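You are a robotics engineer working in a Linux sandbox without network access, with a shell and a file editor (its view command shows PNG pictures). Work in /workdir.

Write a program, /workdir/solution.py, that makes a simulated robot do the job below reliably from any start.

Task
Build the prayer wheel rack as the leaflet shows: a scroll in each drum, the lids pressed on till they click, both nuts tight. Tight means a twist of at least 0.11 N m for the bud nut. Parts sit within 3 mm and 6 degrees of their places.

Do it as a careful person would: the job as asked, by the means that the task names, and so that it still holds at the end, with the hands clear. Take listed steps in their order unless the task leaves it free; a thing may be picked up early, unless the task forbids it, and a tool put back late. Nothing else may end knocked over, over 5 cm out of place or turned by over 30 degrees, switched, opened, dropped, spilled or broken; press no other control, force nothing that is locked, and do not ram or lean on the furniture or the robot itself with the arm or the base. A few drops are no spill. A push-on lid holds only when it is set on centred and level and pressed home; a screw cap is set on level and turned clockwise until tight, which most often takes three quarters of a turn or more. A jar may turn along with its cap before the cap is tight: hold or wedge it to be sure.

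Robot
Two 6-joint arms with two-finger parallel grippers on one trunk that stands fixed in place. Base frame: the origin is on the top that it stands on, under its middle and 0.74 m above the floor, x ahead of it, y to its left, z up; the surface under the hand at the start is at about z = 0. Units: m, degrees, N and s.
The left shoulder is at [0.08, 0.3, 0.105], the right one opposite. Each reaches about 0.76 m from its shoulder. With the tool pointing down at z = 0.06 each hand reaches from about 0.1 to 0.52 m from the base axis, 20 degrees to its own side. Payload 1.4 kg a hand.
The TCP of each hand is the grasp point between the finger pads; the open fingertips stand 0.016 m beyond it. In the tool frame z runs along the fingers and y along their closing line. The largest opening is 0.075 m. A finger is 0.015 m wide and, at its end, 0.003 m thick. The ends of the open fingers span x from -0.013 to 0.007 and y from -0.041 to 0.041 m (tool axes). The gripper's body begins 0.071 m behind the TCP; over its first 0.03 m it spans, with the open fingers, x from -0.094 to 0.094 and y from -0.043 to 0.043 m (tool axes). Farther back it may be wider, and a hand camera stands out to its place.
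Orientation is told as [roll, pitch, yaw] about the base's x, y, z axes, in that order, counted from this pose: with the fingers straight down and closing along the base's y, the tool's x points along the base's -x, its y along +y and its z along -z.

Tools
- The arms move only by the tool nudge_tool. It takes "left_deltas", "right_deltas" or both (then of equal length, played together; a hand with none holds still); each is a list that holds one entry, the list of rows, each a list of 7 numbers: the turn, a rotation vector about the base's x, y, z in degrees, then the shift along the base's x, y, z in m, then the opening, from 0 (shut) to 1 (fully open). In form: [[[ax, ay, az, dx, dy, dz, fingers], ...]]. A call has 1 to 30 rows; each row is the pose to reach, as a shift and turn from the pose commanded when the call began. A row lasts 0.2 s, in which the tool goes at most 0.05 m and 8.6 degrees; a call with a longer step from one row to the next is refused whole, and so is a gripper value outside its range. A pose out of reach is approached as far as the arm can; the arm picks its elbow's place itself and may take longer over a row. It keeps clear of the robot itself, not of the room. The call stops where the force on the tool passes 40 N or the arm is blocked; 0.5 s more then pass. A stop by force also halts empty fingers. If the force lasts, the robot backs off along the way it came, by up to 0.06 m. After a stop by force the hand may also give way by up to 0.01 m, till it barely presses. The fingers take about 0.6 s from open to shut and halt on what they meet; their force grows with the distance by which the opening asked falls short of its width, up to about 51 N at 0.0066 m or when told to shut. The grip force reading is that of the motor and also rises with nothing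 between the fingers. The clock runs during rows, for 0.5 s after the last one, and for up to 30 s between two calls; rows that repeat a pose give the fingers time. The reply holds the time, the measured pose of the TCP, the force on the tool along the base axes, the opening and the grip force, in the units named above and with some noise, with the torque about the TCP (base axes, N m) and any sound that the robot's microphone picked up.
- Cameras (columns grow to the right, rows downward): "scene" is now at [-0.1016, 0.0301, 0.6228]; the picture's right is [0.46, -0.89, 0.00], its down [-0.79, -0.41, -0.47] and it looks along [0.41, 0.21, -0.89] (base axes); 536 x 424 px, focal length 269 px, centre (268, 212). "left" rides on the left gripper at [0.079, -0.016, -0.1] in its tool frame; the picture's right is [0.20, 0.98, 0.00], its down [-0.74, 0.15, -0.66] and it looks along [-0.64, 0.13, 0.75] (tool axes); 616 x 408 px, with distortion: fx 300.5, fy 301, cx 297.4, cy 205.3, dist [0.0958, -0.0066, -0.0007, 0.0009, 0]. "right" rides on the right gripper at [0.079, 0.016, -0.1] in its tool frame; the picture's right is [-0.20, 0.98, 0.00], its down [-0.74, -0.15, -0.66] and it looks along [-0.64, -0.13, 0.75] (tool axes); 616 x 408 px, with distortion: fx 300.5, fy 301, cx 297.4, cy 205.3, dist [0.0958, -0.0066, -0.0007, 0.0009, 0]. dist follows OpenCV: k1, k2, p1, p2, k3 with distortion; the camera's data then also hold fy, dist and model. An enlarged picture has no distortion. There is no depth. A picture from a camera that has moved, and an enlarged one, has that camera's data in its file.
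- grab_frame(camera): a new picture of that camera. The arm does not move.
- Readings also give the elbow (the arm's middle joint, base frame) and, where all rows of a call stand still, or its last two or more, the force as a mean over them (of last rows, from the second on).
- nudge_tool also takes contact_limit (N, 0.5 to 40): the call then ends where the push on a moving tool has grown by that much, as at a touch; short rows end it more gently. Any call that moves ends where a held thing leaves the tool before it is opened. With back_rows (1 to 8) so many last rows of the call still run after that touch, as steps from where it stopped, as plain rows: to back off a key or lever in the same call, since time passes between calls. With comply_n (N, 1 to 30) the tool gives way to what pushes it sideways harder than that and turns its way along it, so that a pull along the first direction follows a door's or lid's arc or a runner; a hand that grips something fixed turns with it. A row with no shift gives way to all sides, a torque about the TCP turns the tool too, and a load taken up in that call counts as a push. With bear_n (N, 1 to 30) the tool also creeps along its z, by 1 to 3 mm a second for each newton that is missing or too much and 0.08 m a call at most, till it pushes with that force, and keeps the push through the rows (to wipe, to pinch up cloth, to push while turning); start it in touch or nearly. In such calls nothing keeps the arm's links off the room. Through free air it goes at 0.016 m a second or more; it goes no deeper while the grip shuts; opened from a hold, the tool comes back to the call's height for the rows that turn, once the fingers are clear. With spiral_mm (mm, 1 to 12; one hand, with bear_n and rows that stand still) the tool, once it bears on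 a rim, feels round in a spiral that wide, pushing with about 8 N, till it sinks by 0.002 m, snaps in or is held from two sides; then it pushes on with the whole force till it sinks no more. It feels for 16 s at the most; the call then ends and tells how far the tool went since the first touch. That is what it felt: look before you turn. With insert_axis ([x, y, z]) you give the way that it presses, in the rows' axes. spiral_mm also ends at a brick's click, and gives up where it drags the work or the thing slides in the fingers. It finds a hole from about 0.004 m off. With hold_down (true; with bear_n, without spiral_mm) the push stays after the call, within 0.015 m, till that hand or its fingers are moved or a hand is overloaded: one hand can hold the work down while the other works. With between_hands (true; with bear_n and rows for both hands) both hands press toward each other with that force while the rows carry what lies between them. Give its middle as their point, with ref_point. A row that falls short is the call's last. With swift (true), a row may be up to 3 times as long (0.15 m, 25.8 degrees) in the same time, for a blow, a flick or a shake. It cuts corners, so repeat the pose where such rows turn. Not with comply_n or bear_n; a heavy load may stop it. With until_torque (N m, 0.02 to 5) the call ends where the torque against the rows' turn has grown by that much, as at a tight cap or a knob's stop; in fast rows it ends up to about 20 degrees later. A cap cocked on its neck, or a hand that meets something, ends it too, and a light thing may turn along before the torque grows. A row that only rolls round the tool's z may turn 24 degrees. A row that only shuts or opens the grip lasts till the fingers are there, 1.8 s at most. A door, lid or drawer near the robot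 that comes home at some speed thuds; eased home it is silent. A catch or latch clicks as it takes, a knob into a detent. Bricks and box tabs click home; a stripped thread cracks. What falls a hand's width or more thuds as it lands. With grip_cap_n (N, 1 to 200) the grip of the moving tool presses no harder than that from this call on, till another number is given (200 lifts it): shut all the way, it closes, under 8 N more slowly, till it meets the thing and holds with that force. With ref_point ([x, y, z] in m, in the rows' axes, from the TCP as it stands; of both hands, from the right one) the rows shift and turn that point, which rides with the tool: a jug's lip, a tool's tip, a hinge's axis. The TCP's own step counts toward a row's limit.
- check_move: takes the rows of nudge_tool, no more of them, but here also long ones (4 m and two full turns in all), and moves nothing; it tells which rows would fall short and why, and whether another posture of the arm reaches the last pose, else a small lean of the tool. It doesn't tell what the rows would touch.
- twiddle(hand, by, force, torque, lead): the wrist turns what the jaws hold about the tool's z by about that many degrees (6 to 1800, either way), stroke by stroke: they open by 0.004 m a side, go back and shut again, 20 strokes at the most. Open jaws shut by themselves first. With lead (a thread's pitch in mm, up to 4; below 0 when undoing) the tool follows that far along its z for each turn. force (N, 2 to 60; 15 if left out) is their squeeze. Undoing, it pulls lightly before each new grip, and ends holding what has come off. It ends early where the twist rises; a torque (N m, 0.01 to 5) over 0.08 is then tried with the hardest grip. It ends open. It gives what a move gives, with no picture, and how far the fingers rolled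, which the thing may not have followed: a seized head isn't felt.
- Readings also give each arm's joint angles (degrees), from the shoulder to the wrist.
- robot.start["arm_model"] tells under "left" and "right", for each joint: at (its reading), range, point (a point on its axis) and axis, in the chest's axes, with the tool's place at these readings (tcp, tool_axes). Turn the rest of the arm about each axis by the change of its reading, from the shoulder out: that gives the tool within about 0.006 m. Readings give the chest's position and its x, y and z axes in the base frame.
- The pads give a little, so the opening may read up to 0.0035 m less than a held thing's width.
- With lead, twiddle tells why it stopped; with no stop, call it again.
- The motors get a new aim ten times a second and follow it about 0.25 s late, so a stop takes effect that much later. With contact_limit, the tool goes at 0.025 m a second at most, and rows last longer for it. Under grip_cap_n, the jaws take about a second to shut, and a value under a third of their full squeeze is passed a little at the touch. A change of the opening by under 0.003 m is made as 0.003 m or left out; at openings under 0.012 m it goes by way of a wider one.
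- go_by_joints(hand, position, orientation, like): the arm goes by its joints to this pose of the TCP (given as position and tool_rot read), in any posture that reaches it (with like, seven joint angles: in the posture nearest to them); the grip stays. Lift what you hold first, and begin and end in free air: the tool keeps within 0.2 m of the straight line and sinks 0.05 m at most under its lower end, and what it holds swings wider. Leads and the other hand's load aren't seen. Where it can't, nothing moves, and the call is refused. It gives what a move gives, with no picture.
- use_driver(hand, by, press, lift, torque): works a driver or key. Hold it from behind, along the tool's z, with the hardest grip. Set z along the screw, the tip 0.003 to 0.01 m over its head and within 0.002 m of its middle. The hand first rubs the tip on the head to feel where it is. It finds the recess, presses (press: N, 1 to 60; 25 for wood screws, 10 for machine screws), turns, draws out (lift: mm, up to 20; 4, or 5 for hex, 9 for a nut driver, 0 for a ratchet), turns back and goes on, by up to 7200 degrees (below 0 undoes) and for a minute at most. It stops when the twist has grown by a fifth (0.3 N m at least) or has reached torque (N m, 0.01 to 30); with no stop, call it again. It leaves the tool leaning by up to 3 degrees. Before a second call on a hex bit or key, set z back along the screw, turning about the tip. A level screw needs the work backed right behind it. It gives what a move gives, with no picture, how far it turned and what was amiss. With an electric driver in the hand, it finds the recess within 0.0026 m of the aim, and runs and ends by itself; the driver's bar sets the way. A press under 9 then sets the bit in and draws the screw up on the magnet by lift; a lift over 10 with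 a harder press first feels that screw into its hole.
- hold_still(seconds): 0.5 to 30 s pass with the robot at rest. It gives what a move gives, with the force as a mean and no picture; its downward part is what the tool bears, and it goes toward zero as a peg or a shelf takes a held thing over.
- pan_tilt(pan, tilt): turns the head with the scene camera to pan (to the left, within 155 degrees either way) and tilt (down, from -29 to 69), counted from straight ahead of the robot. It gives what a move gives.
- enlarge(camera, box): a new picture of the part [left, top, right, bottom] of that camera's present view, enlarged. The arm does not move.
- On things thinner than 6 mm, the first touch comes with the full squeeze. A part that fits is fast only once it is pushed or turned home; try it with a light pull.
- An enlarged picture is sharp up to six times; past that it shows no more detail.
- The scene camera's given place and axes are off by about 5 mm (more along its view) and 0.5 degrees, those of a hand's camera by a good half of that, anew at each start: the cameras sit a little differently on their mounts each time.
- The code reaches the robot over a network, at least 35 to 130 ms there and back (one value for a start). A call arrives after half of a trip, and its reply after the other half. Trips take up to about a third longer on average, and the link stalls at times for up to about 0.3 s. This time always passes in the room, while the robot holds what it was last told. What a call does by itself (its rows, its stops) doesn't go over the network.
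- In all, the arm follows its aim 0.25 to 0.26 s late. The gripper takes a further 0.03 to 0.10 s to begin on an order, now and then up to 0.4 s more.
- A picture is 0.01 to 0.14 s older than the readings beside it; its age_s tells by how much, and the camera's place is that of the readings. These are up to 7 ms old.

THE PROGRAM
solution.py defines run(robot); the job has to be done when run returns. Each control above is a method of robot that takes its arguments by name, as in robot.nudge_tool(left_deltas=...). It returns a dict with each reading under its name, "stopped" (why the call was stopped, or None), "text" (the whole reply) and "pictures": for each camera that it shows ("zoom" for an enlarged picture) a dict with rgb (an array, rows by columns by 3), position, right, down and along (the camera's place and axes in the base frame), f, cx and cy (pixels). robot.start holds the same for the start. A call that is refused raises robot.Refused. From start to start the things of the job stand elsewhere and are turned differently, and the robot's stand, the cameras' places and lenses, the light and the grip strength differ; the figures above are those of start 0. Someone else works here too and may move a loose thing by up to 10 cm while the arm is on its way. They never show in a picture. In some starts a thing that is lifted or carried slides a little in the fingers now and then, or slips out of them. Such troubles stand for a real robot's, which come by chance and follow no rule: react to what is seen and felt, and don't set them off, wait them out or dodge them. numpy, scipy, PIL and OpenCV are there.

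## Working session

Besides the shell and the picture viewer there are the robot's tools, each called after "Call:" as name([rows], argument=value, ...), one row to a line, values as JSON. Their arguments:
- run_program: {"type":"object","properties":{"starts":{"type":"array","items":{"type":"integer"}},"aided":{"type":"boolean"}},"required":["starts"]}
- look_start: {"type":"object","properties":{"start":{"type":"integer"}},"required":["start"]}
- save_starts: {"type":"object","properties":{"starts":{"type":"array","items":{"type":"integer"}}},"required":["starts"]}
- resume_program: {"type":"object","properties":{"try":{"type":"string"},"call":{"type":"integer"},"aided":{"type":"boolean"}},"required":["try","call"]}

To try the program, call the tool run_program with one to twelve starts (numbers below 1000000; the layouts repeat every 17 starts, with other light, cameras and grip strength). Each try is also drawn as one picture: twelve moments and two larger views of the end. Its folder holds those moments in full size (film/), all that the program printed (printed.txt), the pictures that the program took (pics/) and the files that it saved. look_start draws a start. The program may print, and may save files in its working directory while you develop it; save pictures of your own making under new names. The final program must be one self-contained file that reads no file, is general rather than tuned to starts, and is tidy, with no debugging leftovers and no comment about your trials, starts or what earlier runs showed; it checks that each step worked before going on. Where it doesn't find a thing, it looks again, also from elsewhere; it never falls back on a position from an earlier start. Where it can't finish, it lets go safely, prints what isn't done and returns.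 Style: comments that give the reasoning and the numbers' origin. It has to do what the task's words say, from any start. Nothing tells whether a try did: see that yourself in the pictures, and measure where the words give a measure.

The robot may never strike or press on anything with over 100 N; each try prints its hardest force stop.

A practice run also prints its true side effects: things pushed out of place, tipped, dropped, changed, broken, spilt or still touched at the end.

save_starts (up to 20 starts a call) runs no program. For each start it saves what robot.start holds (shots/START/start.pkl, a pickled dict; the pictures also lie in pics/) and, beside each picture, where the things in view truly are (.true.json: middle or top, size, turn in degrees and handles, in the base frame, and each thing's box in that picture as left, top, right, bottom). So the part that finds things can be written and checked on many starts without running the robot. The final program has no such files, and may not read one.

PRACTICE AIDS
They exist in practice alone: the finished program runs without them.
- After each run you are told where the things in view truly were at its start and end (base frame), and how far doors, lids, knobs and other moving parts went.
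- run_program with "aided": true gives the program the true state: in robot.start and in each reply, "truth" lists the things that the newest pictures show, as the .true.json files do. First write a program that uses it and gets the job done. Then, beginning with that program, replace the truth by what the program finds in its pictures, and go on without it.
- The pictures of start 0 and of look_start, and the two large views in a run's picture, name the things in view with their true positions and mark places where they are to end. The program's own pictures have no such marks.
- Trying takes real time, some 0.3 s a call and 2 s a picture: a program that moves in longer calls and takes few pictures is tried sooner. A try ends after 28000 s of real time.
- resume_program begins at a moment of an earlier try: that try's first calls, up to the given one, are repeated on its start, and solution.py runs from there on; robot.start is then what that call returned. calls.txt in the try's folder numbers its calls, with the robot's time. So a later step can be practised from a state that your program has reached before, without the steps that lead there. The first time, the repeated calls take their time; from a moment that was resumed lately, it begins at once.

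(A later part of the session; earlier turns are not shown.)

```bash
cd /workdir && ls && wc -l src/*.py && cat src/h_job.py
```

```text
bak
build.py
crop.py
dev
fake
fl
lg
mont.py
pics
res
runs
sg
shots
solution.py
src
start0
   151 src/a_geometry.py
   335 src/b_vision.py
   160 src/c_models.py
   318 src/d_arm.py
   411 src/e_world.py
   497 src/f_plan.py
   402 src/g_skills.py
   241 src/h_job.py
  2515 total


# ---------------------------------------------------------------------------------------------
# The job
# ---------------------------------------------------------------------------------------------

PATIENCE = 24  # moves spent on one part after which the job is given up
TROUBLES = Setback, ValueError, IndexError, cv2.error  # the others come from a view or a plan with nothing in it


def glance(rig, arm):
    """Take in what a hand's camera sees from where it is."""
    view = rig.picture(arm)
    rig.observe_landmarks(view)
    rig.scan(view)
    rig.note_table(view)


def explore(rig, names, glances):
    """As long as parts are missing, look with the hands' cameras where the table wasn't seen bare."""
    def near(points, reach):
        return np.exp(-(np.min([norm((GRID - point)[..., :2], axis=-1) for point in points], 0) / reach) ** 2)

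    for arm in rig.arms:
        if any(map(rig.missing, names)) and not arm.load:
            glance(rig, arm)
    # Parts stand within some 0.2 m of one another, and one that fell is most likely close by.
    # Most of what looks like clutter is clutter, but a part may stand hidden behind it.
    worth = near([thing.middle() for thing in rig.things], 0.18)
    worth += sum(8 * near([point], 0.12) for name, point in rig.lost.items() if rig.missing(name))
    worth *= (from_bases(GRID) < 0.78) * (0.15 + (rig.clutter > 0)) * (norm(GRID, axis=-1) > 0.05)
    for body in FEET + rig.things:
        worth[body.distance(GRID) < 0.015] = 0
    for _ in range(glances):
        if not any(map(rig.missing, names)):
            break
        unseen = cv2.GaussianBlur(worth * ~rig.searched, (0, 0), 2)
        cells = np.unravel_index(np.argsort(-unseen, None)[:400], unseen.shape)
        point = GRID[cells][0]
        worth *= 1 - 0.9 * near([point], 0.06)
        log("explore", point, unseen.max(), [n for n in names if rig.missing(n)])  #DEV
        with contextlib.suppress(Setback):
            arm, posture = vantage(rig, point + 0.01 * UP, (0.22, 0.3, 0.42, 0.56),
                                   lambda cameras: coverage(cameras, GRID[cells]) @ unseen[cells] / unseen[cells].sum())
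            travel(rig, arm, posture)
            worth[cells] *= 1 - 0.6 * (coverage(arm.pose() @ arm.lens, GRID[cells]) > 0)
            glance(rig, arm)


def look_on_stand(rig, kind):
    """A part that fell over its spindle or stud, and isn't on the table, may have dropped onto it."""
    for place in rig.open_places(kind.name) if kind.name in rig.lost else ():
        part = Thing(rig.belief, kind.name, np.eye(4), on_table(1))
        part.put(rig.stand, shift(place * MM, 0, kind.rest), spread((1, 1, 0.1), (0.5, 0.5, 2)))
        if rig.missing(kind.name) and norm((part.middle() - rig.lost[kind.name])[:2]) < 0.03:
            top = apply(part.pose(), (kind.height + 0.02) * UP)
            arm, posture = vantage(rig, top, (0.22, 0.3), lambda cameras: coverage(cameras, top[None])[:, 0])
            travel(rig, arm, posture)
            view = look(rig, arm, rig.stand)
            if rig.observe(rig.closer(view, part.middle(), part.size), part):
                part.place = place
                rig.things.append(part)
                if kind.name not in ("lid", "nut") and height_left(rig, part) < 3 * MM:
                    rig.finish(part)


def calibrate(rig, arm):
    """Learn an arm's errors by looking at the stand from three postures, at first from well clear."""
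    visited = []
    for margin in (0.07, 0.05, 0.04):
        Q = outlooks(rig, arm, rig.stand.middle(), (0.26, 0.33, 0.42, 0.52), margin)
        if len(Q):
            novelty = np.min([norm(Q - q, axis=1) for q in visited], 0) if visited else -norm(Q - tucked(arm, 0), axis=1)
            visited.append(Q[np.argmax(np.minimum(novelty, 70) - 0.1 * norm(Q - arm.q, axis=1))])
            with contextlib.suppress(Setback):
                travel(rig, arm, visited[-1])
                rig.observe(rig.picture(arm), rig.stand, *ON_TABLE)
            report(rig, arm)  #DEV


def prepare(rig):
    """Draw the arms in, turn them out of the scene camera's way as far as walls allow, and find the things."""
    for arm in rig.arms[::-1]:
        rig.observe_fingers(rig.picture(arm))
        start = arm.pose()
        with contextlib.suppress(Setback):
            arm.swing([arm.posture(lifted(arm, shift(*-0.08 * (start[:3, 3] - base_of(arm.hand))) @ start, 0.05)),
                       tucked(arm, arm.q[0])])
        rig.note_table(rig.overview(60 * SIDE[arm.hand]))
    for outward in (60, 0, 30):
        if not rig.stand:
            for arm in rig.arms:
                Q = np.array([tucked(arm, angle * SIDE[arm.hand]) for angle in np.linspace(outward, 0, 5)])
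                with contextlib.suppress(Setback):
                    arm.swing([Q[np.minimum(room(rig, arm, Q, OPEN), 0.015).argmax()]])
            rig.survey()
    if not rig.stand:
        raise Setback("the stand wasn't found")
    for arm in rig.arms:
        calibrate(rig, arm)
        view = rig.overview(60 * SIDE[arm.hand])  # with the arm over here, what it hid comes into view
        rig.scan(view)
        rig.note_table(view)
        with contextlib.suppress(Setback):
            park(rig, arm)
    explore(rig, KINDS, 4)


def out_of_reach(rig, kind, setbacks):
    """A part that should be raked in now. The rail is the rake, so the nuts are seen to before it goes on.
    What a hand can just about get at is raked too, but taken as it is at every third try."""
    parts = rig.loose("nut" if kind.name == "rail" else kind.name) if rig.open_places("rail") else []
    far = [part for part in parts if from_bases(part.middle()) > HANDY + 0.02 and (9 if setbacks % 3 < 2 else np.inf)
           <= (9 if part.tilt else hold_costs(rig, part, part.pose())[0].min())]
    return far[0] if far and (kind.name == "rail" or far == parts) else None


def advance(rig, kind, setbacks):
    """Do the next thing that brings a part of this kind nearer to being fast in its place."""
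    places, far = rig.open_places(kind.name), out_of_reach(rig, kind, setbacks)
    holder = next((arm for arm in rig.arms if arm.load), None)
    doubtful = [part for part in rig.loose(kind.name) if part.doubtful]
    fallen = [part for part in rig.loose(kind.name) if part.tilt]
    if holder and setbacks % 2 and holder.load.kind is kind and not (far and kind.name == "rail"):
        put_on(rig, holder, places)
    elif holder:  # a second try didn't help, so the part is taken anew
        set_down(rig, holder, free_spots(rig, holder.load))
    elif rig.seated(kind.name):
        (tighten if kind.name == "nut" else reseat)(rig, rig.seated(kind.name)[0])
    elif far and rig.loose("rail"):
        rake(rig, far)
    elif doubtful:
        inspect(rig, doubtful[0])
    elif fallen:
        arm, *how, spots = choose_turn(rig, fallen[0])
        take(rig, arm, *how)
        set_down(rig, arm, spots)
    elif rig.loose(kind.name):
        k, arm, *how, spot = choose(rig, rig.loose(kind.name), [giving(rig, kind, place) for place in places])
        take(rig, arm, *how)
        if spot is None:
            put_on(rig, arm, [places[k]])
        else:
            set_down(rig, arm, [spot])
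    else:
        raise Setback(f"no {kind.name} is to be found")


def back_off(rig, arm):
    """Lift a hand clear of whatever it was at. It keeps its load, unless that is on the stand."""
    if arm.aim is not None:
        arm.shunned, arm.aim = arm.shunned + [arm.aim], None
    if arm.load and arm.load.place is not None:
        with contextlib.suppress(Setback):  # if it isn't home, it stays on the list
            leave(rig, arm)
    if arm.load:
        try:
            check_grip(arm, arm.load.kind)
        except Setback:
            rig.lose(arm.load, fell=True)
            arm.load = None
    if not arm.load and arm.opening == 0:
        arm.set_fingers(arm.width + 0.012)
    low = carried(arm.pose(), hand_balls(arm.hand, arm.width))[:, 2].min()
    low = min(low, *carried(arm.pose(), burden(arm))[:, 2]) if arm.load else low
    if low < 0.15:  # the stand with its nuts is that high
        rise(arm, 0.16 - low)
        arm.lose_track()
    try:
        park(rig, arm)
    except Setback:  # the other arm may have to make way first
        park(rig, rig.other(arm), arm.balls(every=10))
        park(rig, arm)


def lower_first(rig):
    """The hand that was at work has to leave first, for the other one may be making room for it."""
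    return sorted(rig.arms, key=lambda arm: tip_height(arm.pose()))


def recover(rig, kind):
    """Clear the hands out of the way and look at everything again."""
    for arm in lower_first(rig):
        back_off(rig, arm)
    rig.searched[:] = False
    rig.survey()
    explore(rig, [kind.name], 3)
    look_on_stand(rig, kind)
    explore(rig, [kind.name], 5)


def build(rig):
    """Put the parts on kind by kind. Whatever goes wrong, the answer is to back off and look again."""
    for kind in KINDS.values():
        while rig.open_places(kind.name):
            done, setbacks, troubled = len(rig.done), 0, False
            for _ in range(PATIENCE):
                try:
                    if troubled:
                        recover(rig, kind)
                    troubled = False
                    checkpoint(rig, kind.name)  #DEV
                    if len(rig.done) == done:
                        advance(rig, kind, setbacks)
                except TROUBLES as trouble:
                    log("SETBACK", trouble, "" if isinstance(trouble, Setback) else crash())  #DEV
                    print(f"{kind.name}: {trouble}")
                    setbacks, troubled = setbacks + 1, True
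                if len(rig.done) > done and not troubled:
                    break
            else:
                return


def stow(rig):
    """Leave both hands empty and clear of the work."""
    for arm in lower_first(rig):
        for _ in range(3):
            with contextlib.suppress(*TROUBLES):
                back_off(rig, arm)
            if arm.load:
                with contextlib.suppress(*TROUBLES):
                    set_down(rig, arm, free_spots(rig, arm.load))
            elif tip_height(arm.pose()) > 0.17:
                break


def run(robot):
    rig = Rig(robot)
    try:
        prepare(rig)
    except TROUBLES as trouble:
        log("SETBACK", trouble, crash())  #DEV
        print(f"at the start: {trouble}")
    report(rig)  #DEV
    if rig.stand:
        build(rig)
        stow(rig)
    undone = [f"{len(rig.open_places(name))} x {name}" for name in KINDS if rig.open_places(name)]
    print("Not done: " + ", ".join(undone) if undone else "The rack is built.")
    log("FINISHED", undone, "real %.0f cpu %.0f" % (_time.time() - DEV.t0, _time.process_time()))  #DEV
```

```bash
cd /workdir && cat src/g_skills.py
```

```text
# ---------------------------------------------------------------------------------------------
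# Handling. Every move near a part ends with a picture and is corrected from it.
# ---------------------------------------------------------------------------------------------

def examine(rig, view, thing, *doubts):
    """Find a thing in a view. A small part's distance shows only in its size, so it is enlarged."""
    if not rig.observe(view, thing, *doubts):
        return False
    if thing.name in ROUND:
        rig.observe(rig.closer(view, thing.middle(), 0.042 if thing.name == "drum" else 0.03), thing)
    return True


def look(rig, arm, thing=None):
    """Find the arm's load, and a thing on the table, in one picture of the hand's camera."""
    view = rig.picture(arm)
    if arm.load and not examine(rig, view, arm.load, *IN_HAND):
        raise Setback(f"the {arm.load.name} isn't seen in the fingers")
    if thing:
        planned = thing.pose()
        # The rail leaves so little to be seen of the stand under it that a wide search would go astray.
        covered = arm.load and arm.load.name == "rail" and rig.from_stand(arm.load.middle()) < 0
        if not examine(rig, view, thing, *ON_TABLE[:2 if covered else 3]):
            if thing in rig.loose():
                rig.lose(thing)
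            raise Setback(f"the {thing.name} isn't seen where it was")
        if norm((thing.pose() - planned)[:3, 3]) > 0.015:  # more than the plan's margins allow for
            raise Setback(f"the {thing.name} isn't where the move was planned")
    return view


def inspect(rig, part):
    """See from three sides which way up a part is, for from one side several rests can look alike."""
    def novelty(cameras):  # best from other sides than before, and from about half way up
        rays = unit(cameras[:, :3, 3] - part.middle())
        return -np.max([rays @ ray for ray in sights] + [0.5 * np.abs(rays[:, 2] - 0.7)], 0)

    def support(match):
        def alike(spot, tilt):
            cosine = spot[:3, 0] @ match[2][:3, 0] if tilt % 180 else 1
            return tilt == match[3] and (abs(cosine) if part.name in EITHER_WAY_UP else cosine) > 0.85

        return sum(max([0] + [m[0] - 1 for m in ballot if alike(*m[2:])]) for ballot in ballots) + 0.05 * (not match[3])

    sights, ballots = [], []
    for _ in range(3):
        arm, posture = vantage(rig, part.middle(), (0.17, 0.22, 0.3), novelty)
        travel(rig, arm, posture)
        view = rig.picture(arm)
        rig.observe_landmarks(view)
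        view = rig.closer(view, part.middle(), 0.06)
        sights.append(unit(view.camera()[:3, 3] - part.middle()))
        ballots.append(rig.rests_seen(view, part))
    best = max(itertools.chain(*ballots), key=lambda match: support(match) + 0.01 * match[0], default=None)
    log("INSPECT", part.name, part.middle(), "was", part.tilt, np.array(sights), sorted({(round(float(support(m)), 2), m[3], int(round(heading(m[2][:3, 0]), -1))) for m in itertools.chain(*ballots)}, reverse=True)[:7])  #DEV
    if not best or support(best) < 0.25:
        rig.lose(part)
        raise Setback(f"the {part.name} isn't made out from close by")
    part.put(None, settled(best[2]), on_table(6, 8 if best[3] % 180 else 0.1), best[3])
    part.doubtful = False
    rig.observe(view, part)
    # What stopped a rolling part, and is wider than a jar, is the leaflet's front.
    if rig.clutter[norm(GRID - part.middle(), axis=-1) < 0.14].min() < -0.075:
        rig.fronts.append(part.middle())


def align(rig, arm, thing, goal, point, degrees, mm, slack=0.2):
    """Look and correct till the tool is at goal() within these limits, judged at one of its points.
    With each try the limits grow by the share slack, for a stretched arm can't be set so finely."""
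    for attempt in range(6):
        look(rig, arm, thing)
        off = norm(miss(arm.pose(), goal(), point) / np.sqrt(np.diag(spread(degrees, mm))))
        log("align", thing.name, attempt, "off %.2f" % off, miss(arm.pose(), goal(), point) * np.r_[[57.3] * 3, [1000] * 3])  #DEV
        if off < 1 + slack * attempt:
            return
        arm.settle(goal())
    raise Setback(f"the {arm.hand} hand doesn't come to rest at the {thing.name}")


def rise(arm, height):
    """Lift the hand straight up; it leans only from where the wrist can't go on without."""
    arm.follow(arm.posture(lifted(arm, arm.pose(), np.linspace(0, height, int(height / 0.015) + 2)[1:])), learn=0)


def check_grip(arm, kind):
    """The pads give by up to 3.5 mm; outside of that the fingers hold something else, or nothing."""
    if not -4.5 * MM < arm.width - kind.width < 2 * MM:
        raise Setback(f"the fingers read {arm.width / MM:.1f} mm on a {kind.name}")


def reach_for(rig, arm, part, goal):
    """Bring the open fingers round a part; goal(height) is the tool's pose that far above the hold."""
    kind, arm.aim = part.kind, goal()
    arm.opening = open_width(kind) / OPEN
    travel(rig, arm, arm.posture(lifted(arm, goal(), 0.06)))
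    look(rig, arm, part)
    top = carried(part.pose(), part_balls(part.name))[:, 2:].sum(1).max()
    above = top + 0.007 - tip_height(goal())  # the fingertips just clear the part
    lean = inv(goal(above)) @ lifted(arm, goal(), above)
    arm.line(goal(above) @ lean)
    align(rig, arm, part, lambda: goal(above) @ lean, kind.pad, 3, (4, 4, 5))
    arm.line(goal(), 0.008)
    align(rig, arm, part, goal, kind.pad, 2, (2.2, 2.2, 2))


def grip(rig, arm, part, hold, facing):
    kind = part.kind
    reach_for(rig, arm, part, lambda height=0.0: shift(z=height) @ part.pose() @ facing @ hold)
    # The pads centre the part and square it to themselves; its other offsets stay as they were.
    line = np.abs(hold[:3, 1])
    offset = gap(inv(hold), inv(arm.pose()) @ part.pose() @ facing) * np.r_[line, 1 - line]
    arm.set_fingers(0, kind.grip)
    log("grip", kind.name, arm.width)  #DEV
    check_grip(arm, kind)
    part.put(arm, inv(hold) @ step(offset), spread((0.7, 1.2, 0.5), (1.2, 0.5, 1.2)), part.tilt)
    arm.load, part.kind = part, kind


def take(rig, arm, part, hold, facing):
    grip(rig, arm, part, hold, facing)
    rise(arm, 0.06)
    check_grip(arm, part.kind)
    look(rig, arm)
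    log("held", part.name, gap(inv(hold), part.local()) * np.r_[[57.3] * 3, [1000] * 3])  #DEV


def let_go(arm, *where):
    """Open a little and note where the load now is, as for Thing.put."""
    part, width, arm.load = arm.load, arm.load.kind.width, None
    part.put(*where)
    arm.set_fingers(width + 0.007)


def set_down(rig, arm, spots):
    """Put the load on the handiest of these free spots. One that had fallen over is turned as far
    toward upright as the hand can go, or else laid so that it suits the next swing best."""
    part, grasped = arm.load, inv(arm.load.local())
    across, along = (turn(1, SLANTS) @ grasped)[:, 2, 1:3].T  # how the closing line and the fingers rise
    downward = (along < -0.45) & (np.abs(across) < np.abs(across).min() + 0.15)
    tilts = SLANTS[downward] if part.tilt else [0]
    flats = np.reshape([spot @ headings(part.kind) for spot in spots], (-1, 1, 4, 4))
    poses = flats @ np.array([lying(part.name, tilt) for tilt in tilts])
    if part.tilt:
        rests, (drops, costs) = outcome(part.kind, tilts)[0], landings(rig, arm, part, poses @ grasped)
        costs += prospects(rig, part, spots)[0][downward].reshape(len(tilts), -1).T
        poses[..., 2, 3] += drops
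    else:
        rests, costs = tilts, table_costs(rig, arm, part.kind, shift(z=2 * MM) @ poses @ grasped)
    if not np.isfinite(costs).any():
        raise Setback(f"the {part.name} can't be set down as it is held")
    i, j = np.unravel_index(costs.argmin(), costs.shape)

    def goal(height):
        return shift(z=height) @ poses[i, j] @ inv(part.local())

    arm.aim = goal(0)
    travel(rig, arm, arm.posture(lifted(arm, goal(0), 0.06)))
    check_grip(arm, part.kind)
    view = rig.picture(arm)
    examine(rig, view, part, *IN_HAND)  # if it isn't made out, the table will show where it is
    rig.observe_landmarks(view)
    arm.line(goal(0.012))
    arm.line(goal(-3 * MM), 0.005, learn=0)
    off = (part.pose() - poses[i, j])[:3, 3]
    log("set down", part.name, part.middle(), "off", off / MM, "tilt", tilts[j], "rest", rests[j], "cost %.2f" % costs[i, j])  #DEV
    if off[2] > 8 * MM:
        raise Setback(f"the {part.name} doesn't get down to the table")
    spot = shift(*off[:2]) @ flats[i, 0] @ turn(2, 180 * (tilts[j] < 0))
    part.doubtful = bool(part.tilt)
    let_go(arm, None, spot, on_table(8, 5) if part.tilt else on_table(2, 1), rests[j])
    rise(arm, 0.06)
    if not part.doubtful:
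        look(rig, arm, part)


def rake(rig, part):
    """Draw a part that is out of reach nearer with the loose rail, and lay the rail back."""
    rail = rig.loose("rail")[0]
    give = np.array([[raking(rig, arm, part, hold)[0] for hold in grasps(rail.kind)[0]] for arm in rig.arms])
    _, arm, moved, *how, spot = choose(rig, [rail], [give])
    home = moved.pose()
    take(rig, arm, moved, *how)
    if spot is not None:
        return set_down(rig, arm, [spot])
    hold = inv(rail.local())
    cost, poses = raking(rig, arm, part, hold)
    log("RAKE", part.name, part.middle(), arm.hand, "cost %.2f" % cost); checkpoint(rig, "rake")  #DEV
    if not np.isfinite(cost):
        raise Setback(f"the {part.name} can't be raked in with the rail as it is held")
    above, behind, end = poses @ hold
    stroke = (end - behind)[:3, 3]
    arm.aim, pull = behind, shift(*stroke - 0.04 * unit(stroke))  # the first 4 cm only take up gap and give
    travel(rig, arm, arm.posture(above))
    check_grip(arm, rail.kind)
    # The camera can't see the rail's lower end. The stretched arm is soft, at under 0.1 N a mm, so
    # aiming 5 mm into the table only makes sure that the end brushes it.
    arm.line(shift(z=-5 * MM) @ behind, 0.008, learn=0)
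    arm.line(shift(z=-5 * MM) @ end, 0.006, learn=0)
    part.put(None, pull @ settled(part.anchor), on_table(10), part.tilt)
    part.doubtful = True
    arm.line(pull @ above, learn=0)
    set_down(rig, arm, [home] + free_spots(rig, rail))
    inspect(rig, part)


def gauge(rig, arm, place, facing):
    """Stand the held nut on the rail for a moment. That tells its distance from the camera, which
    pictures alone give only to some 3 mm: too little to tell the stud's top from its thread."""
    nut = arm.load

    def spot():  # midway between the stud and the next hole
        return seat_of(rig, nut.kind, 0.8 * place) @ facing

    arm.line(shift(z=0.008) @ spot() @ inv(nut.local()))
    look(rig, arm, rig.stand)
    arm.line(shift(z=-0.005) @ spot() @ inv(nut.local()), 0.004, learn=0)
    look(rig, arm, rig.stand)
    log("gauge", gap(spot(), nut.pose()) * np.r_[[57.3] * 3, [1000] * 3]); truth_error(rig, arm, nut)  #DEV
    if abs(gap(spot(), nut.pose())[5]) > 4.5 * MM:
        raise Setback("the nut didn't come to stand on the rail")
    rig.belief.impose(lambda: inv(spot()) @ nut.pose(), np.r_[rig.stand.slots(), nut.slots()], np.eye(4),
                      spread((1, 1, 90), (100, 100, 0.2)))
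    log("gauged", gap(spot(), nut.pose()) * np.r_[[57.3] * 3, [1000] * 3], rig.belief.x[nut.bias]); truth_error(rig, arm, nut)  #DEV
    rise(arm, 0.018)


def peek(rig, arm, over):
    """Look at the stand from beside this pose, in which the rail would hide it. From 6 cm off, on
    the side on which the camera sits, the whole width of its base shows."""
    Q = arm.posture(lifted(arm, np.array([over @ shift(y=y * SIDE[arm.hand]) for y in (0.06, -0.06)]), 0.016))
    Q = Q[room_in_joints(Q) > 2]
    for posture in Q[room(rig, arm, Q, arm.width, burden(arm)) > 0.01][:1]:
        travel(rig, arm, posture)
        check_grip(arm, arm.load.kind)
        look(rig, arm, rig.stand)


def thread(rig, arm, place, facing):
    """Bring the load's hole over the tip of its spindle or stud, and a little way down on it."""
    part, kind = arm.load, arm.load.kind
    tip = kind.tip - kind.seat

    def goal(height, offset=np.eye(4)):
        return shift(z=height) @ seat_of(rig, kind, place) @ facing @ offset @ inv(part.local())

    arm.aim = goal(0)
    if kind.name == "rail":
        peek(rig, arm, goal(tip + 0.008))
    travel(rig, arm, arm.posture(lifted(arm, goal(tip + 0.008), 0.016)))
    check_grip(arm, kind)
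    look(rig, arm, rig.stand)
    if kind.name == "nut":
        gauge(rig, arm, place, facing)
    push, enough = (6 * MM, NUT_ENTERS / 2 * MM) if kind.name == "nut" else (9 * MM, 3.5 * MM)
    # A hole catches a spindle's point within some 2 mm; the studs are blunter, and the rail needs both.
    # The camera looks along the part's x and is least sure of it, so a miss is first corrected that way.
    catch = {"rail": 1, "nut": 1.5}.get(kind.name, 2) * MM
    for x, y in ((0, 0), (1, 0), (-1, 0), (0, 1), (0, -1), (2, 0), (-2, 0)):
        offset = shift(x * catch, y * catch)
        arm.settle(goal(tip + 0.005, offset))
        align(rig, arm, rig.stand, lambda: goal(tip + 0.005, offset), part.local()[:3, 3],
              (1.5, 1.5, 0.4) if kind.name == "rail" else (1.5, 1.5, 10), (0.9, 0.9, 3), slack=0.4)
        truth_error(rig, arm, part); checkpoint(rig, "hover " + kind.name)  #DEV
        arm.line(goal(tip - push, offset), 0.004, learn=0)
        check_grip(arm, kind)
        rig.belief.loosen(rig.stand.slot, on_table(0.5, 0.2))
        look(rig, arm, rig.stand)
        error = gap(seat_of(rig, kind, place) @ shift(z=tip) @ facing, part.pose())
        log("threaded", kind.name, x, y, error * np.r_[[57.3] * 3, [1000] * 3]); truth_error(rig, arm, part)  #DEV
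        if norm(error[3:5]) < 6 * MM and error[5] < -enough:  # too near to have gone down beside the tip
            part.place = place
            return
        arm.line(goal(tip + 0.008, offset), learn=0)
        look(rig, arm, rig.stand)
    raise Setback(f"the {kind.name} didn't go onto the tip")


def height_left(rig, part):
    """How far above its seat a part on the stand is."""
    return (part.pose() - seat_of(rig, part.kind, part.place))[2, 3]


def press_home(rig, arm):
    """Press the lid down, harder and harder, till it clicks."""
    rest, knob = arm.command, apply(arm.load.local(), 0.02 * UP)
    for force in PRESSES:
        if not rig.clicked:
            arm.send([rest + arm.bearing(arm.q, knob, force)] * 3)
            log("press", force, arm.force, rig.clicked)  #DEV
    arm.send([rest] * 2)


def leave(rig, arm):
    """Let go of a part on its spindle or stud, and see that it lies where it should."""
    part, kind = arm.load, arm.load.kind
    facing = turn(2, heading((inv(rig.stand.pose()) @ part.pose())[:3, 0]))
    let_go(arm, rig.stand, shift(part.place * MM, 0, kind.rest) @ facing, spread((0.5, 0.5, 0.1), (0.4, 0.4, 1)))
    rig.belief.loosen(rig.stand.slot, on_table(0.7, 0.3))
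    view = rig.picture(arm)
    rig.observe(view, rig.stand)
    seen = examine(rig, view, part, 0.0, spread((2, 2, 0.1), (1, 1, 10)))
    log("SEATED", kind.name, part.place, seen, part.local()[:3, 3] / MM); truth_error(rig, arm, part)  #DEV
    if kind.name == "rail" and not seen:  # one hole may have been taken for another
        rig.lose(part)
        raise Setback("the rail isn't seen on its seat")
    # The drum's rim, 8 mm above the scroll's top, can pass for it.
    if part.local()[2, 3] - kind.rest > (12 if kind.name == "scroll" else 3) * MM:
        raise Setback(f"the {kind.name} sticks above its seat")
    if kind.name == "lid" and not rig.clicked:
        raise Setback("the lid didn't click")
    if kind.name != "nut":
        rig.finish(part)


def seat(rig, arm, drop=0.0):
    """Lower a threaded part to that far above its seat, and leave it. The spindle guides it now,
    and knows better than the camera where it belongs, so the hand just goes straight down."""
    part, kind = arm.load, arm.load.kind
    arm.line(shift(z=drop + kind.rest - kind.seat - height_left(rig, part)) @ arm.pose(), 0.01, learn=0)
    checkpoint(rig, "lowered " + kind.name)  #DEV
    if kind.name == "lid":
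        press_home(rig, arm)
    leave(rig, arm)
    rise(arm, max(kind.tip - kind.seat - drop, kind.height) - kind.low + 0.025)


def put_on(rig, arm, places):
    """Put the load on the handiest of these places of the stand."""
    part, kind = arm.load, arm.load.kind
    poses = np.array([seat_of(rig, kind, place) @ headings(kind) for place in places]) @ inv(part.local())
    costs, drops = seat_costs(rig, arm, kind, poses)
    if not np.isfinite(costs.min()):
        raise Setback(f"the {kind.name} can't be put on as it is held")
    i, j = np.unravel_index(costs.argmin(), costs.shape)
    log("put_on", kind.name, places[i], "facing", j, "drop", drops[i, j], "cost %.2f" % costs.min())  #DEV
    thread(rig, arm, places[i], headings(kind)[j])
    seat(rig, arm, drops[i, j])


def reseat(rig, part):
    """Take a part anew where it was left on its spindle, and push it the rest of the way."""
    arm, hold, facing = choose_hold(rig, part)
    grip(rig, arm, part, hold, facing)
    seat(rig, arm)


def tighten(rig, nut):
    """Screw a nut down stroke by stroke, turning the tilted hand about the stud, till it is tight."""
    arm, hold, arc = choose_stroke(rig, nut)
    kind = nut.kind

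    def goal(height=0.0, yaw=arc[0]):
        return shift(z=height) @ nut.pose() @ turn(2, yaw) @ hold

    def twist(yaws, height=-2 * MM, **options):
        """Turn through these facings, pressing down lightly, and read the torque about the stud."""
        arm.follow(arm.posture(goal(height, np.array(yaws))), learn=0, **options)
        value = (arm.torque + np.cross((arm.pose() - nut.pose())[:3, 3], arm.force))[2]
        log("twist", "%.0f %.3f" % (arc[0] - yaws[-1], value), "width %.1f" % (arm.width / MM))  #DEV
        return value

    def turn_back(yaws):
        """The open fingers go back higher up, where their tips can't catch the sides of the rail."""
        heights = np.minimum(np.arange(len(yaws)) / 2, 1) * HOP
        arm.follow(arm.posture(np.array([goal(*row) for row in zip(heights, yaws)][::-1])), learn=0)

    reach_for(rig, arm, nut, goal)
    free = [twist([yaw], HOP) for yaw in arc[1:5]][1:]  # what the joints' friction alone reads
    turn_back(arc[:5])
    for _ in range(int(TURNS * 360 / (arc[0] - arc[-1]))):
        checkpoint(rig, "stroke")  #DEV
        align(rig, arm, rig.stand, goal, kind.pad, 3, (2.2, 2.2, 2.5))
        examine(rig, rig.picture(arm), nut, spread(0.1, (0.05, 0.05, 0.5)))
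        log("stroke", "height %.1f" % (height_left(rig, nut) / MM), "idle %.3f" % np.median(free)); truth_error(rig, arm, nut, True)  #DEV
        # Each stroke begins as a short trial with a firm grip, under which the fingers slip only
        # at 0.3 N m or more. If the nut is free, the rest is turned with a grip that slips at a
        # quarter of that, so that the loose stand isn't dragged round when the nut meets the rail.
        arm.set_fingers(0, 35)
        check_grip(arm, kind)
        idle, yaw = np.median(free), arc[2]
        extra = [twist(arc[1:3]) - idle]
        while extra[-1] > TIGHT / 2.5 and sorted([0] + extra)[-2] < TIGHT and len(extra) < 7:
            yaw -= 3
            extra.append(twist([yaw]) - idle)
        tight = sorted([0] + extra)[-2] >= TIGHT  # twice, for one reading may be a stray one
        if not tight:
            free += [idle + extra[-1]] * bool(extra[-1] < TIGHT / 2.5)
            twist(np.r_[yaw, arc[arc < yaw]], grip_cap_n=8)
        arm.set_fingers(kind.width + 0.012)
        if tight:
            break
        turn_back(arc)
    else:
        raise Setback("the nut doesn't get tight")
    look(rig, arm, rig.stand)
    log("TIGHT", np.array(extra), "height %.1f" % (height_left(rig, nut) / MM)); truth_error(rig, arm, nut, True)  #DEV
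    if height_left(rig, nut) > 3.5 * MM:  # it began 6 mm up, and its height is seen to some 3 mm
        raise Setback("the nut sticks above the rail")
    rig.finish(nut)
    rise(arm, 0.05)
```

```bash
cd /workdir && cat src/d_arm.py
```

```text
# ---------------------------------------------------------------------------------------------
# What is known only roughly: joint zeros, camera mounts and the things' poses share one Kalman
# filter, so that every picture improves both the things' places and the arm that took it.
# ---------------------------------------------------------------------------------------------

class Setback(Exception):
    """A step didn't work out; the job looks again and tries anew."""


class Belief:
    def __init__(self):
        self.x, self.P = np.zeros(0), np.zeros((0, 0))

    def add(self, cov):
        slot = len(self.x) + np.arange(len(cov))
        self.x, self.P = np.pad(self.x, (0, len(cov))), np.pad(self.P, (0, len(cov)))
        self.loosen(slot, cov)
        return slot

    def loosen(self, slot, cov, keep=1.0):
        """Keep that share of what is known about these numbers, and add new doubt."""
        keep = keep * np.ones(len(slot))
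        self.x[slot] *= keep
        self.P[slot] *= keep[:, None]
        self.P[:, slot] *= keep
        self.P[np.ix_(slot, slot)] += cov

    def predict(self, pose, slots):
        """For a function that gives a pose: its value, its slope and its covariance."""
        T, J, tiny = pose(), np.zeros((6, len(self.x))), 1e-5
        for i in np.unique(slots):
            self.x[i] += tiny
            J[:, i] = gap(T, pose()) / tiny
            self.x[i] -= tiny
        return T, J, J @ self.P @ J.T + spread(0.03, 0.1)

    def learn(self, pose, J, before, T, after):
        """Take in that this pose, expected with covariance before, is T with covariance after."""
        gain = self.P @ J.T @ inv(before)
        for _ in range(3):  # repeated, since the first errors are too large for one linear step
            self.x += gain @ gap(pose(), T)
        self.P -= gain @ (before - after) @ gain.T
        self.P = (self.P + self.P.T) / 2

    def impose(self, pose, slots, T, cov):
        """Take in that a pose is T, to within the covariance cov."""
        prior, J, before = self.predict(pose, slots)
        after = inv(inv(before) + inv(cov))
        self.learn(pose, J, before, prior @ step(after @ inv(cov) @ gap(prior, T)), after)


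def on_table(mm, degrees=0.1):
    """Covariance of something that stands flat, its place and heading known that well."""
    return spread((0.1, 0.1, degrees), (mm, mm, 0.15))


class Thing:
    """A rigid thing whose pose is given in that of its carrier: the table, the stand or an arm."""

    def __init__(self, belief, name, pose, cov, tilt=0):
        self.belief, self.name, self.shapes = belief, name, SHAPES[name]
        self.size, self.slot = 0.16 if name in ("stand", "rail") else 0.045, belief.add(0 * cov)
        self.put(None, pose, cov, tilt)
        self.place, self.doubtful = None, False  # where on the stand it sits; if it may have fallen over
        # Highlights lead a fit astray alike in every picture: in tilt (rad) and in distance (as a
        # share of it), and most of all on the small, faceted nut.
        shine = {"nut": 1, "stand": 0.005, "rail": 0.005}.get(name, 0.17)
        self.bias = belief.add(np.diag([0.05, 0.05, 0.022]) ** 2 * shine ** 2)

    def put(self, carrier, local, cov, tilt=0):
        """Give it a new pose. For a part that lies on the table at a tilt, that is the spot under it."""
        self.carrier, self.anchor, self.tilt = carrier, local, tilt
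        self.kind, self.rest = (TIPPED if tilt else KINDS).get(self.name), lying(self.name, 0 if carrier else tilt)
        self.belief.loosen(self.slot, cov, keep=0)

    def local(self):
        return self.anchor @ step(self.belief.x[self.slot]) @ self.rest

    def middle(self):
        return apply(self.pose(), (self.kind.height / 2 if self.kind else 0.05) * UP)

    def pose(self):
        return self.carrier.pose() @ self.local() if self.carrier else self.local()

    def distance(self, P):
        """How far points lie outside it."""
        local = apply(inv(self.pose()), P)
        return np.min([shape.distance(local) for shape in self.shapes], 0)

    def seen(self, camera):
        """Its pose before a camera as a fit would find it."""
        middle, (roll, pitch, far) = shift(z=self.kind.height / 2 if self.kind else 0), self.belief.x[self.bias]
        T = inv(camera) @ self.pose() @ middle @ step([roll, pitch, 0, 0, 0, 0])
        return shift(*far * T[:3, 3]) @ T @ inv(middle)

    def slots(self):
        return np.r_[self.slot, self.carrier.slots()] if self.carrier else self.slot


# Friction lets each joint trail its command by LAG degrees, and by LOADED more for each metre of
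# lever that the arm's weight has on it (both measured by reversing). The joints' stiffness, in
# N m per radian, comes from the force readings with the fingers on the table.
LAG, LOADED = np.array([0.4, 0.2, 0.2, 0.85, 0.8, 0.85]), np.array([0, 3.6, 3.6, 2.2, 1.5, 0])
STIFFNESS = np.array([80, 80, 80, 10, 10, 10])
# What an arm's readings leave out, as standard deviations (from pictures of a known thing in many
# postures). Fixed: the joints' zeros (degrees), their sag (degrees per metre of lever) and a shift
# of the tool (m). Changing as the arm moves: the joints' play (degrees) and a further drift (m).
ZERO, SAG, OFFSET = np.array([1.5, 2.5, 3, 4, 3, 3]), np.full(4, 4.0), np.full(3, 0.03)
PLAY, DRIFT = np.array([0.22, 0.12, 0.12, 0.2, 0.25, 0.3]), np.full(3, 0.002)


class Arm:
    """One arm. Postures q are motor readings; poses are where the tool is believed to be truly."""

    def __init__(self, rig, hand):
        self.rig, self.belief, self.hand = rig, rig.belief, hand
        # The fingertips are read to some millimetres in front of the arm, whatever the joints' errors.
        front = inverse(hand, shift(0.35, 0.3 * SIDE[hand], 0.1) @ DOWN)
        cov = np.diag(np.r_[ZERO, SAG, OFFSET, PLAY, DRIFT] ** 2)
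        H = jacobian(hand, front)[3:] @ np.radians(self.effects(front))
        self.unknown = cov - cov @ H.T @ inv(H @ cov @ H.T + np.eye(3) * 0.007 ** 2) @ H @ cov
        self.slot = self.belief.add(self.unknown)
        self.mount = self.belief.add(spread(0.35, (2.5, 2.5, 4)))
        self.q, self.load, self.opening, self.lag = None, None, 1.0, np.zeros((2, 6))
        self.aim, self.shunned = None, []  # the pose it is working at, and those at which that failed
        self.bumps = []  # postures in which it has met something
        self.take(rig.robot.start)
        self.command, self.told, self.adrift = self.q.copy(), self.reading, False
        self.lens = inv(self.reading) @ View(rig.robot.start["pictures"][hand]).told

    def take(self, reply):
        """Take over the readings of a reply."""
        j, side = reply[self.hand + "_joint angles"], SIDE[self.hand]
        q = np.array([-side * j[0], j[1], j[3], j[4], side * (j[5] - 90), side * j[6]])
        self.reading = shift(*reply[self.hand + "_position"])
        self.reading[:3, :3] = Rotation.from_euler(
            "xyz", reply[self.hand + "_tool_rot"], degrees=True).as_matrix() @ DOWN[:3, :3]
        if self.q is not None and np.abs(q - self.q).max() > 0.15:
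            moved = np.abs(q - self.q)
            keep = np.exp(-np.r_[moved / 10, np.full(3, (norm(moved) / 50) ** 1.5)])
            fresh = np.r_[PLAY, DRIFT] ** 2 * (1 - keep ** 2) + np.r_[np.minimum(moved, 0.6 * PLAY), 0, 0, 0] ** 2
            self.belief.loosen(self.slot[-9:], np.diag(fresh), keep)
        self.q, self.angles, self.here, self.width = q, list(j), self.effects(q), reply[self.hand + "_gripper_width"]
        self.force, self.torque = np.array(reply[self.hand + "_ft_force"]), np.array(reply[self.hand + "_torque"])

    def levers(self, q):
        """For each joint, the lever that the weight of the arm beyond it has on it."""
        points = [T[..., :3, 3] for T in links(self.hand, q)]
        axes = jacobian(self.hand, q)[..., :3, :]
        levers = [(np.cross(UP, np.mean(points[i + 1:], 0) - points[i]) * axes[..., i + 1]).sum(-1) for i in range(4)]
        return np.stack([0 * levers[0], *levers, 0 * levers[0]], -1)

    def leads(self, q):
        """By how much a command has to lead each joint to turn it down (first row) or up."""
        levers = self.levers(q)
        half = LAG + LOADED * np.abs(levers)
        carrying = self.bearing(q, np.zeros(3), -self.load.kind.weight) if self.load else 0
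        return np.array([-half, half]) - 0.2 * LOADED * levers + carrying + self.lag

    def effects(self, q):
        """How many degrees each joint truly differs from its reading, per unit of each unknown."""
        J = jacobian(self.hand, q)
        Jt, sags = np.swapaxes(J, -1, -2), self.levers(q)[..., None, 1:5]
        shifts = np.degrees(np.linalg.solve(Jt @ J + np.eye(6) * 0.03 ** 2, Jt[..., 3:]))
        own = np.broadcast_to(np.eye(6), J.shape)
        return np.concatenate([own, own[..., 1:5] * sags, shifts, own, shifts], -1)

    def true(self, q):
        return q + self.effects(q) @ self.belief.x[self.slot]

    def pose(self):
        return forward(self.hand, self.q + self.here @ self.belief.x[self.slot])

    def slots(self):
        return self.slot

    def balls(self, Q=None, every=1):
        """Arm and hand as they stand, or in an array of postures; the hand's balls may be thinned out."""
        true = self.true(self.q if Q is None else Q)
        hand = hand_balls(self.hand, self.width)[::-every] + [0, 0, 0, 0.002 * (every - 1)]
        return np.concatenate([link_balls(self.hand, true), carried(forward(self.hand, true), hand)], -2)

    def posture(self, T):
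        """The readings at which the tool truly is at T (or at each of an array of poses)."""
        wanted = inverse(self.hand, T)
        fine = np.isfinite(wanted).all(-1)
        q = wanted[fine]
        for _ in range(5 if len(q) else 0):
            q = q + wanted[fine] - self.true(q)
        wanted[fine] = q
        return wanted

    def rows(self, commands):
        poses = forward(self.hand, commands)
        turns = Rotation.from_matrix(poses[:, :3, :3] @ self.told[:3, :3].T).as_rotvec(degrees=True)
        for before, vector in zip(turns, turns[1:]):  # past half a turn it has to grow on, not flip
            vector[:] = min(vector, vector - 360 * unit(vector), key=lambda v: norm(v - before))
        return [np.c_[turns, poses[:, :3, 3] - self.told[:3, 3], np.full(len(poses), self.opening)].tolist()]

    def spaced(self, postures, stride=0.047, degrees=8.2, start=None):
        """The postures, with as many between them as keep each row within these steps."""
        out = [self.command if start is None else start]
        for q in postures:
            for count in itertools.count(1):
                way = np.linspace(out[-1], q, count + 1)
                T = forward(self.hand, way)
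                turned = Rotation.from_matrix(T[1:, :3, :3] @ T[:-1, :3, :3].transpose(0, 2, 1)).magnitude()
                if norm(np.diff(T[:, :3, 3], axis=0), axis=1).max() <= stride and turned.max() <= np.radians(degrees):
                    break
            out += list(way[1:])
        return np.array(out[1:])

    def reachable(self, commands):
        """How many of these commands the robot would carry out before it has to keep clear of itself."""
        reply = self.rig.call("check_move", **{self.hand + "_deltas": self.rows(commands)})
        short = re.search(r"fall short: row (\d+)", reply["text"])
        if short: log("SHORT", self.hand, len(commands), commands[int(short[1]) - 1], reply["text"][:200])  #DEV
        return int(short[1]) - 1 if short else len(commands)

    def nudge(self, commands, **options):
        reply = self.rig.call("nudge_tool", **{self.hand + "_deltas": self.rows(commands)}, **options)
        self.command, self.told = commands[-1], forward(self.hand, commands[-1])
        if reply["stopped"]:
            for arm in self.rig.arms:  # a stop resets the command of the arm at rest too
                arm.lose_track()
            raise Setback(f"the {self.hand} arm stopped: {reply['stopped']}")

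    def send(self, commands, **options):
        """Give joint commands as rows, as far as the robot can follow them; tells if it could. A row
        that fell short would leave it unknown from which pose the next ones count."""
        commands = self.spaced(np.clip(commands, LIMITS[0] + 0.3, LIMITS[1] - 0.3))
        most = 30 if norm(np.array(self.rows(commands))[0, :, :3], axis=1).max() < 170 else 20
        for part in np.array_split(commands, (len(commands) + most - 1) // most):
            count = self.reachable(part)
            if count:
                self.nudge(part[:count], **options)
            if count < len(part):
                self.adrift = True  # it may be that the command isn't where it is taken to be
                return False
        return True

    def lose_track(self):
        """Rows count from the last command, and a call that ends early leaves that near the tool."""
        self.command, self.told, self.adrift = self.q.copy(), self.reading, True

    def regain_track(self):
        """A move by joints goes to an absolute pose, so that the command is known again. Close to
        the robot's own body it is refused, and has to wait for the next time."""
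        if self.adrift:
            command = self.q + max(36 - self.q[2], 0) * np.array([0, -0.5, 1, -0.5, 0, 0])  # 1 cm short of full reach
            T = forward(self.hand, command)
            angles = Rotation.from_matrix((T @ DOWN)[:3, :3]).as_euler("xyz", degrees=True)
            with contextlib.suppress(Setback):
                self.rig.call("go_by_joints", hand=self.hand, position=T[:3, 3].tolist(),
                              orientation=angles.tolist(), like=self.angles)
                self.command, self.told, self.adrift = command, T, False
                log("regained", self.hand, self.command - self.q)  #DEV

    def follow(self, path, learn=0.35, **options):
        """Pass through postures. Each joint's command leads by its friction lag, so that it arrives.
        In free air the lags are corrected by the share learn of what is left, and a path that can't
        be followed is a Setback. With learn = 0 the arm may meet something, and goes as far as it can."""
        within = np.logical_and.accumulate(room_in_joints(np.array(path)) > 0)
        if learn and not within.all():
            raise Setback("a pose is out of reach")
        path = np.vstack([self.q, np.array(path)[within]])
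        lead, commands, way, true = self.command - self.q, [self.command], np.zeros(6), self.true(path)
        for i in range(1, len(path)):
            ahead = true[i:] - true[i - 1]
            far = np.abs(ahead) > 0.12  # a joint with less to go is better left where it sticks
            first = np.sign(ahead[far.argmax(0), range(6)]) * far.any(0)
            way = np.where(first != 0, first, way)
            lead = np.where(way == 0, lead, np.where(way > 0, *self.leads(path[i])[::-1]))
            commands.append(path[i] + lead - np.where(way != 0, 0, true[i] - true[0]))
        whole = self.send(commands[1:] + commands[-1:], **options)
        left = path[-1] - self.q
        log("follow", self.hand, "miss", -left, "mm", (forward(self.hand, self.q) - forward(self.hand, path[-1]))[:3, 3] / MM, "way", way, "" if whole and within.all() else "CUT")  #DEV
        if learn:
            error = gap(forward(self.hand, self.q), forward(self.hand, path[-1]))
            if not whole or norm(error[:3]) > np.radians(4) or norm(error[3:]) > 0.02:
                raise Setback(f"the {self.hand} arm fell short")
            for j in np.flatnonzero((true[-1] - true[max(len(true) - 3, 0)]) * way > 0.45):
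                side = int(way[j] > 0)
                self.lag[side, j] = np.clip(self.lag[side, j] + learn * np.clip(left[j], -1, 1), -0.8, 0.8)

    def line(self, goal, stride=0.012, learn=0.35):
        """Take the tool straight to a pose, by that far a row."""
        start = self.pose()
        d = gap(start, goal)
        count = int(max(norm(d[3:]) / stride, norm(d[:3]) / (3 * stride))) + 1
        self.follow(self.posture(np.array([start @ step(d * t) for t in np.linspace(0, 1, count + 1)[1:]])), learn)

    def swing(self, postures):
        """Go through postures by the joints, easing off at the end so as not to overshoot."""
        path = self.spaced(postures, 0.04, 7.5, self.q)
        last = np.vstack([self.q, path])[-2]
        self.follow(np.vstack([path[:-1], last + 0.6 * (path[-1] - last), path[-1]]))

    def settle(self, goal):
        """Arrive at a pose to about 0.5 mm. Small steps are lost in the friction, so the tool backs
        off upward and comes in with every joint turning, each the way it goes on as the tool sinks."""
        q, above = self.posture(np.array([goal, shift(z=5 * MM) @ goal]))
        side = np.where(np.abs(above - q) > 0.05, np.sign(above - q), np.where(self.command > self.q, -1, 1))
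        back = side * np.maximum(np.abs(above - q), 0.6)
        self.follow([q + back, q + back, q + back / 2, q], learn=0.6)

    def bearing(self, q, point, force):
        """What has to be added to a command for a point of the tool to bear down with that force."""
        lever = forward(self.hand, self.true(q))[..., :3, :3] @ point
        wrench = -force * np.concatenate([np.cross(lever, UP), UP + 0 * lever], -1)
        return np.degrees((wrench[..., None] * jacobian(self.hand, self.true(q))).sum(-2) / STIFFNESS)

    def set_fingers(self, width, force=None):
        """Open to a width, or with a width of 0 grip with that force."""
        self.opening = min(width / OPEN, 1.0)
        self.nudge(self.command[None], **({"grip_cap_n": force} if force else {}))
```

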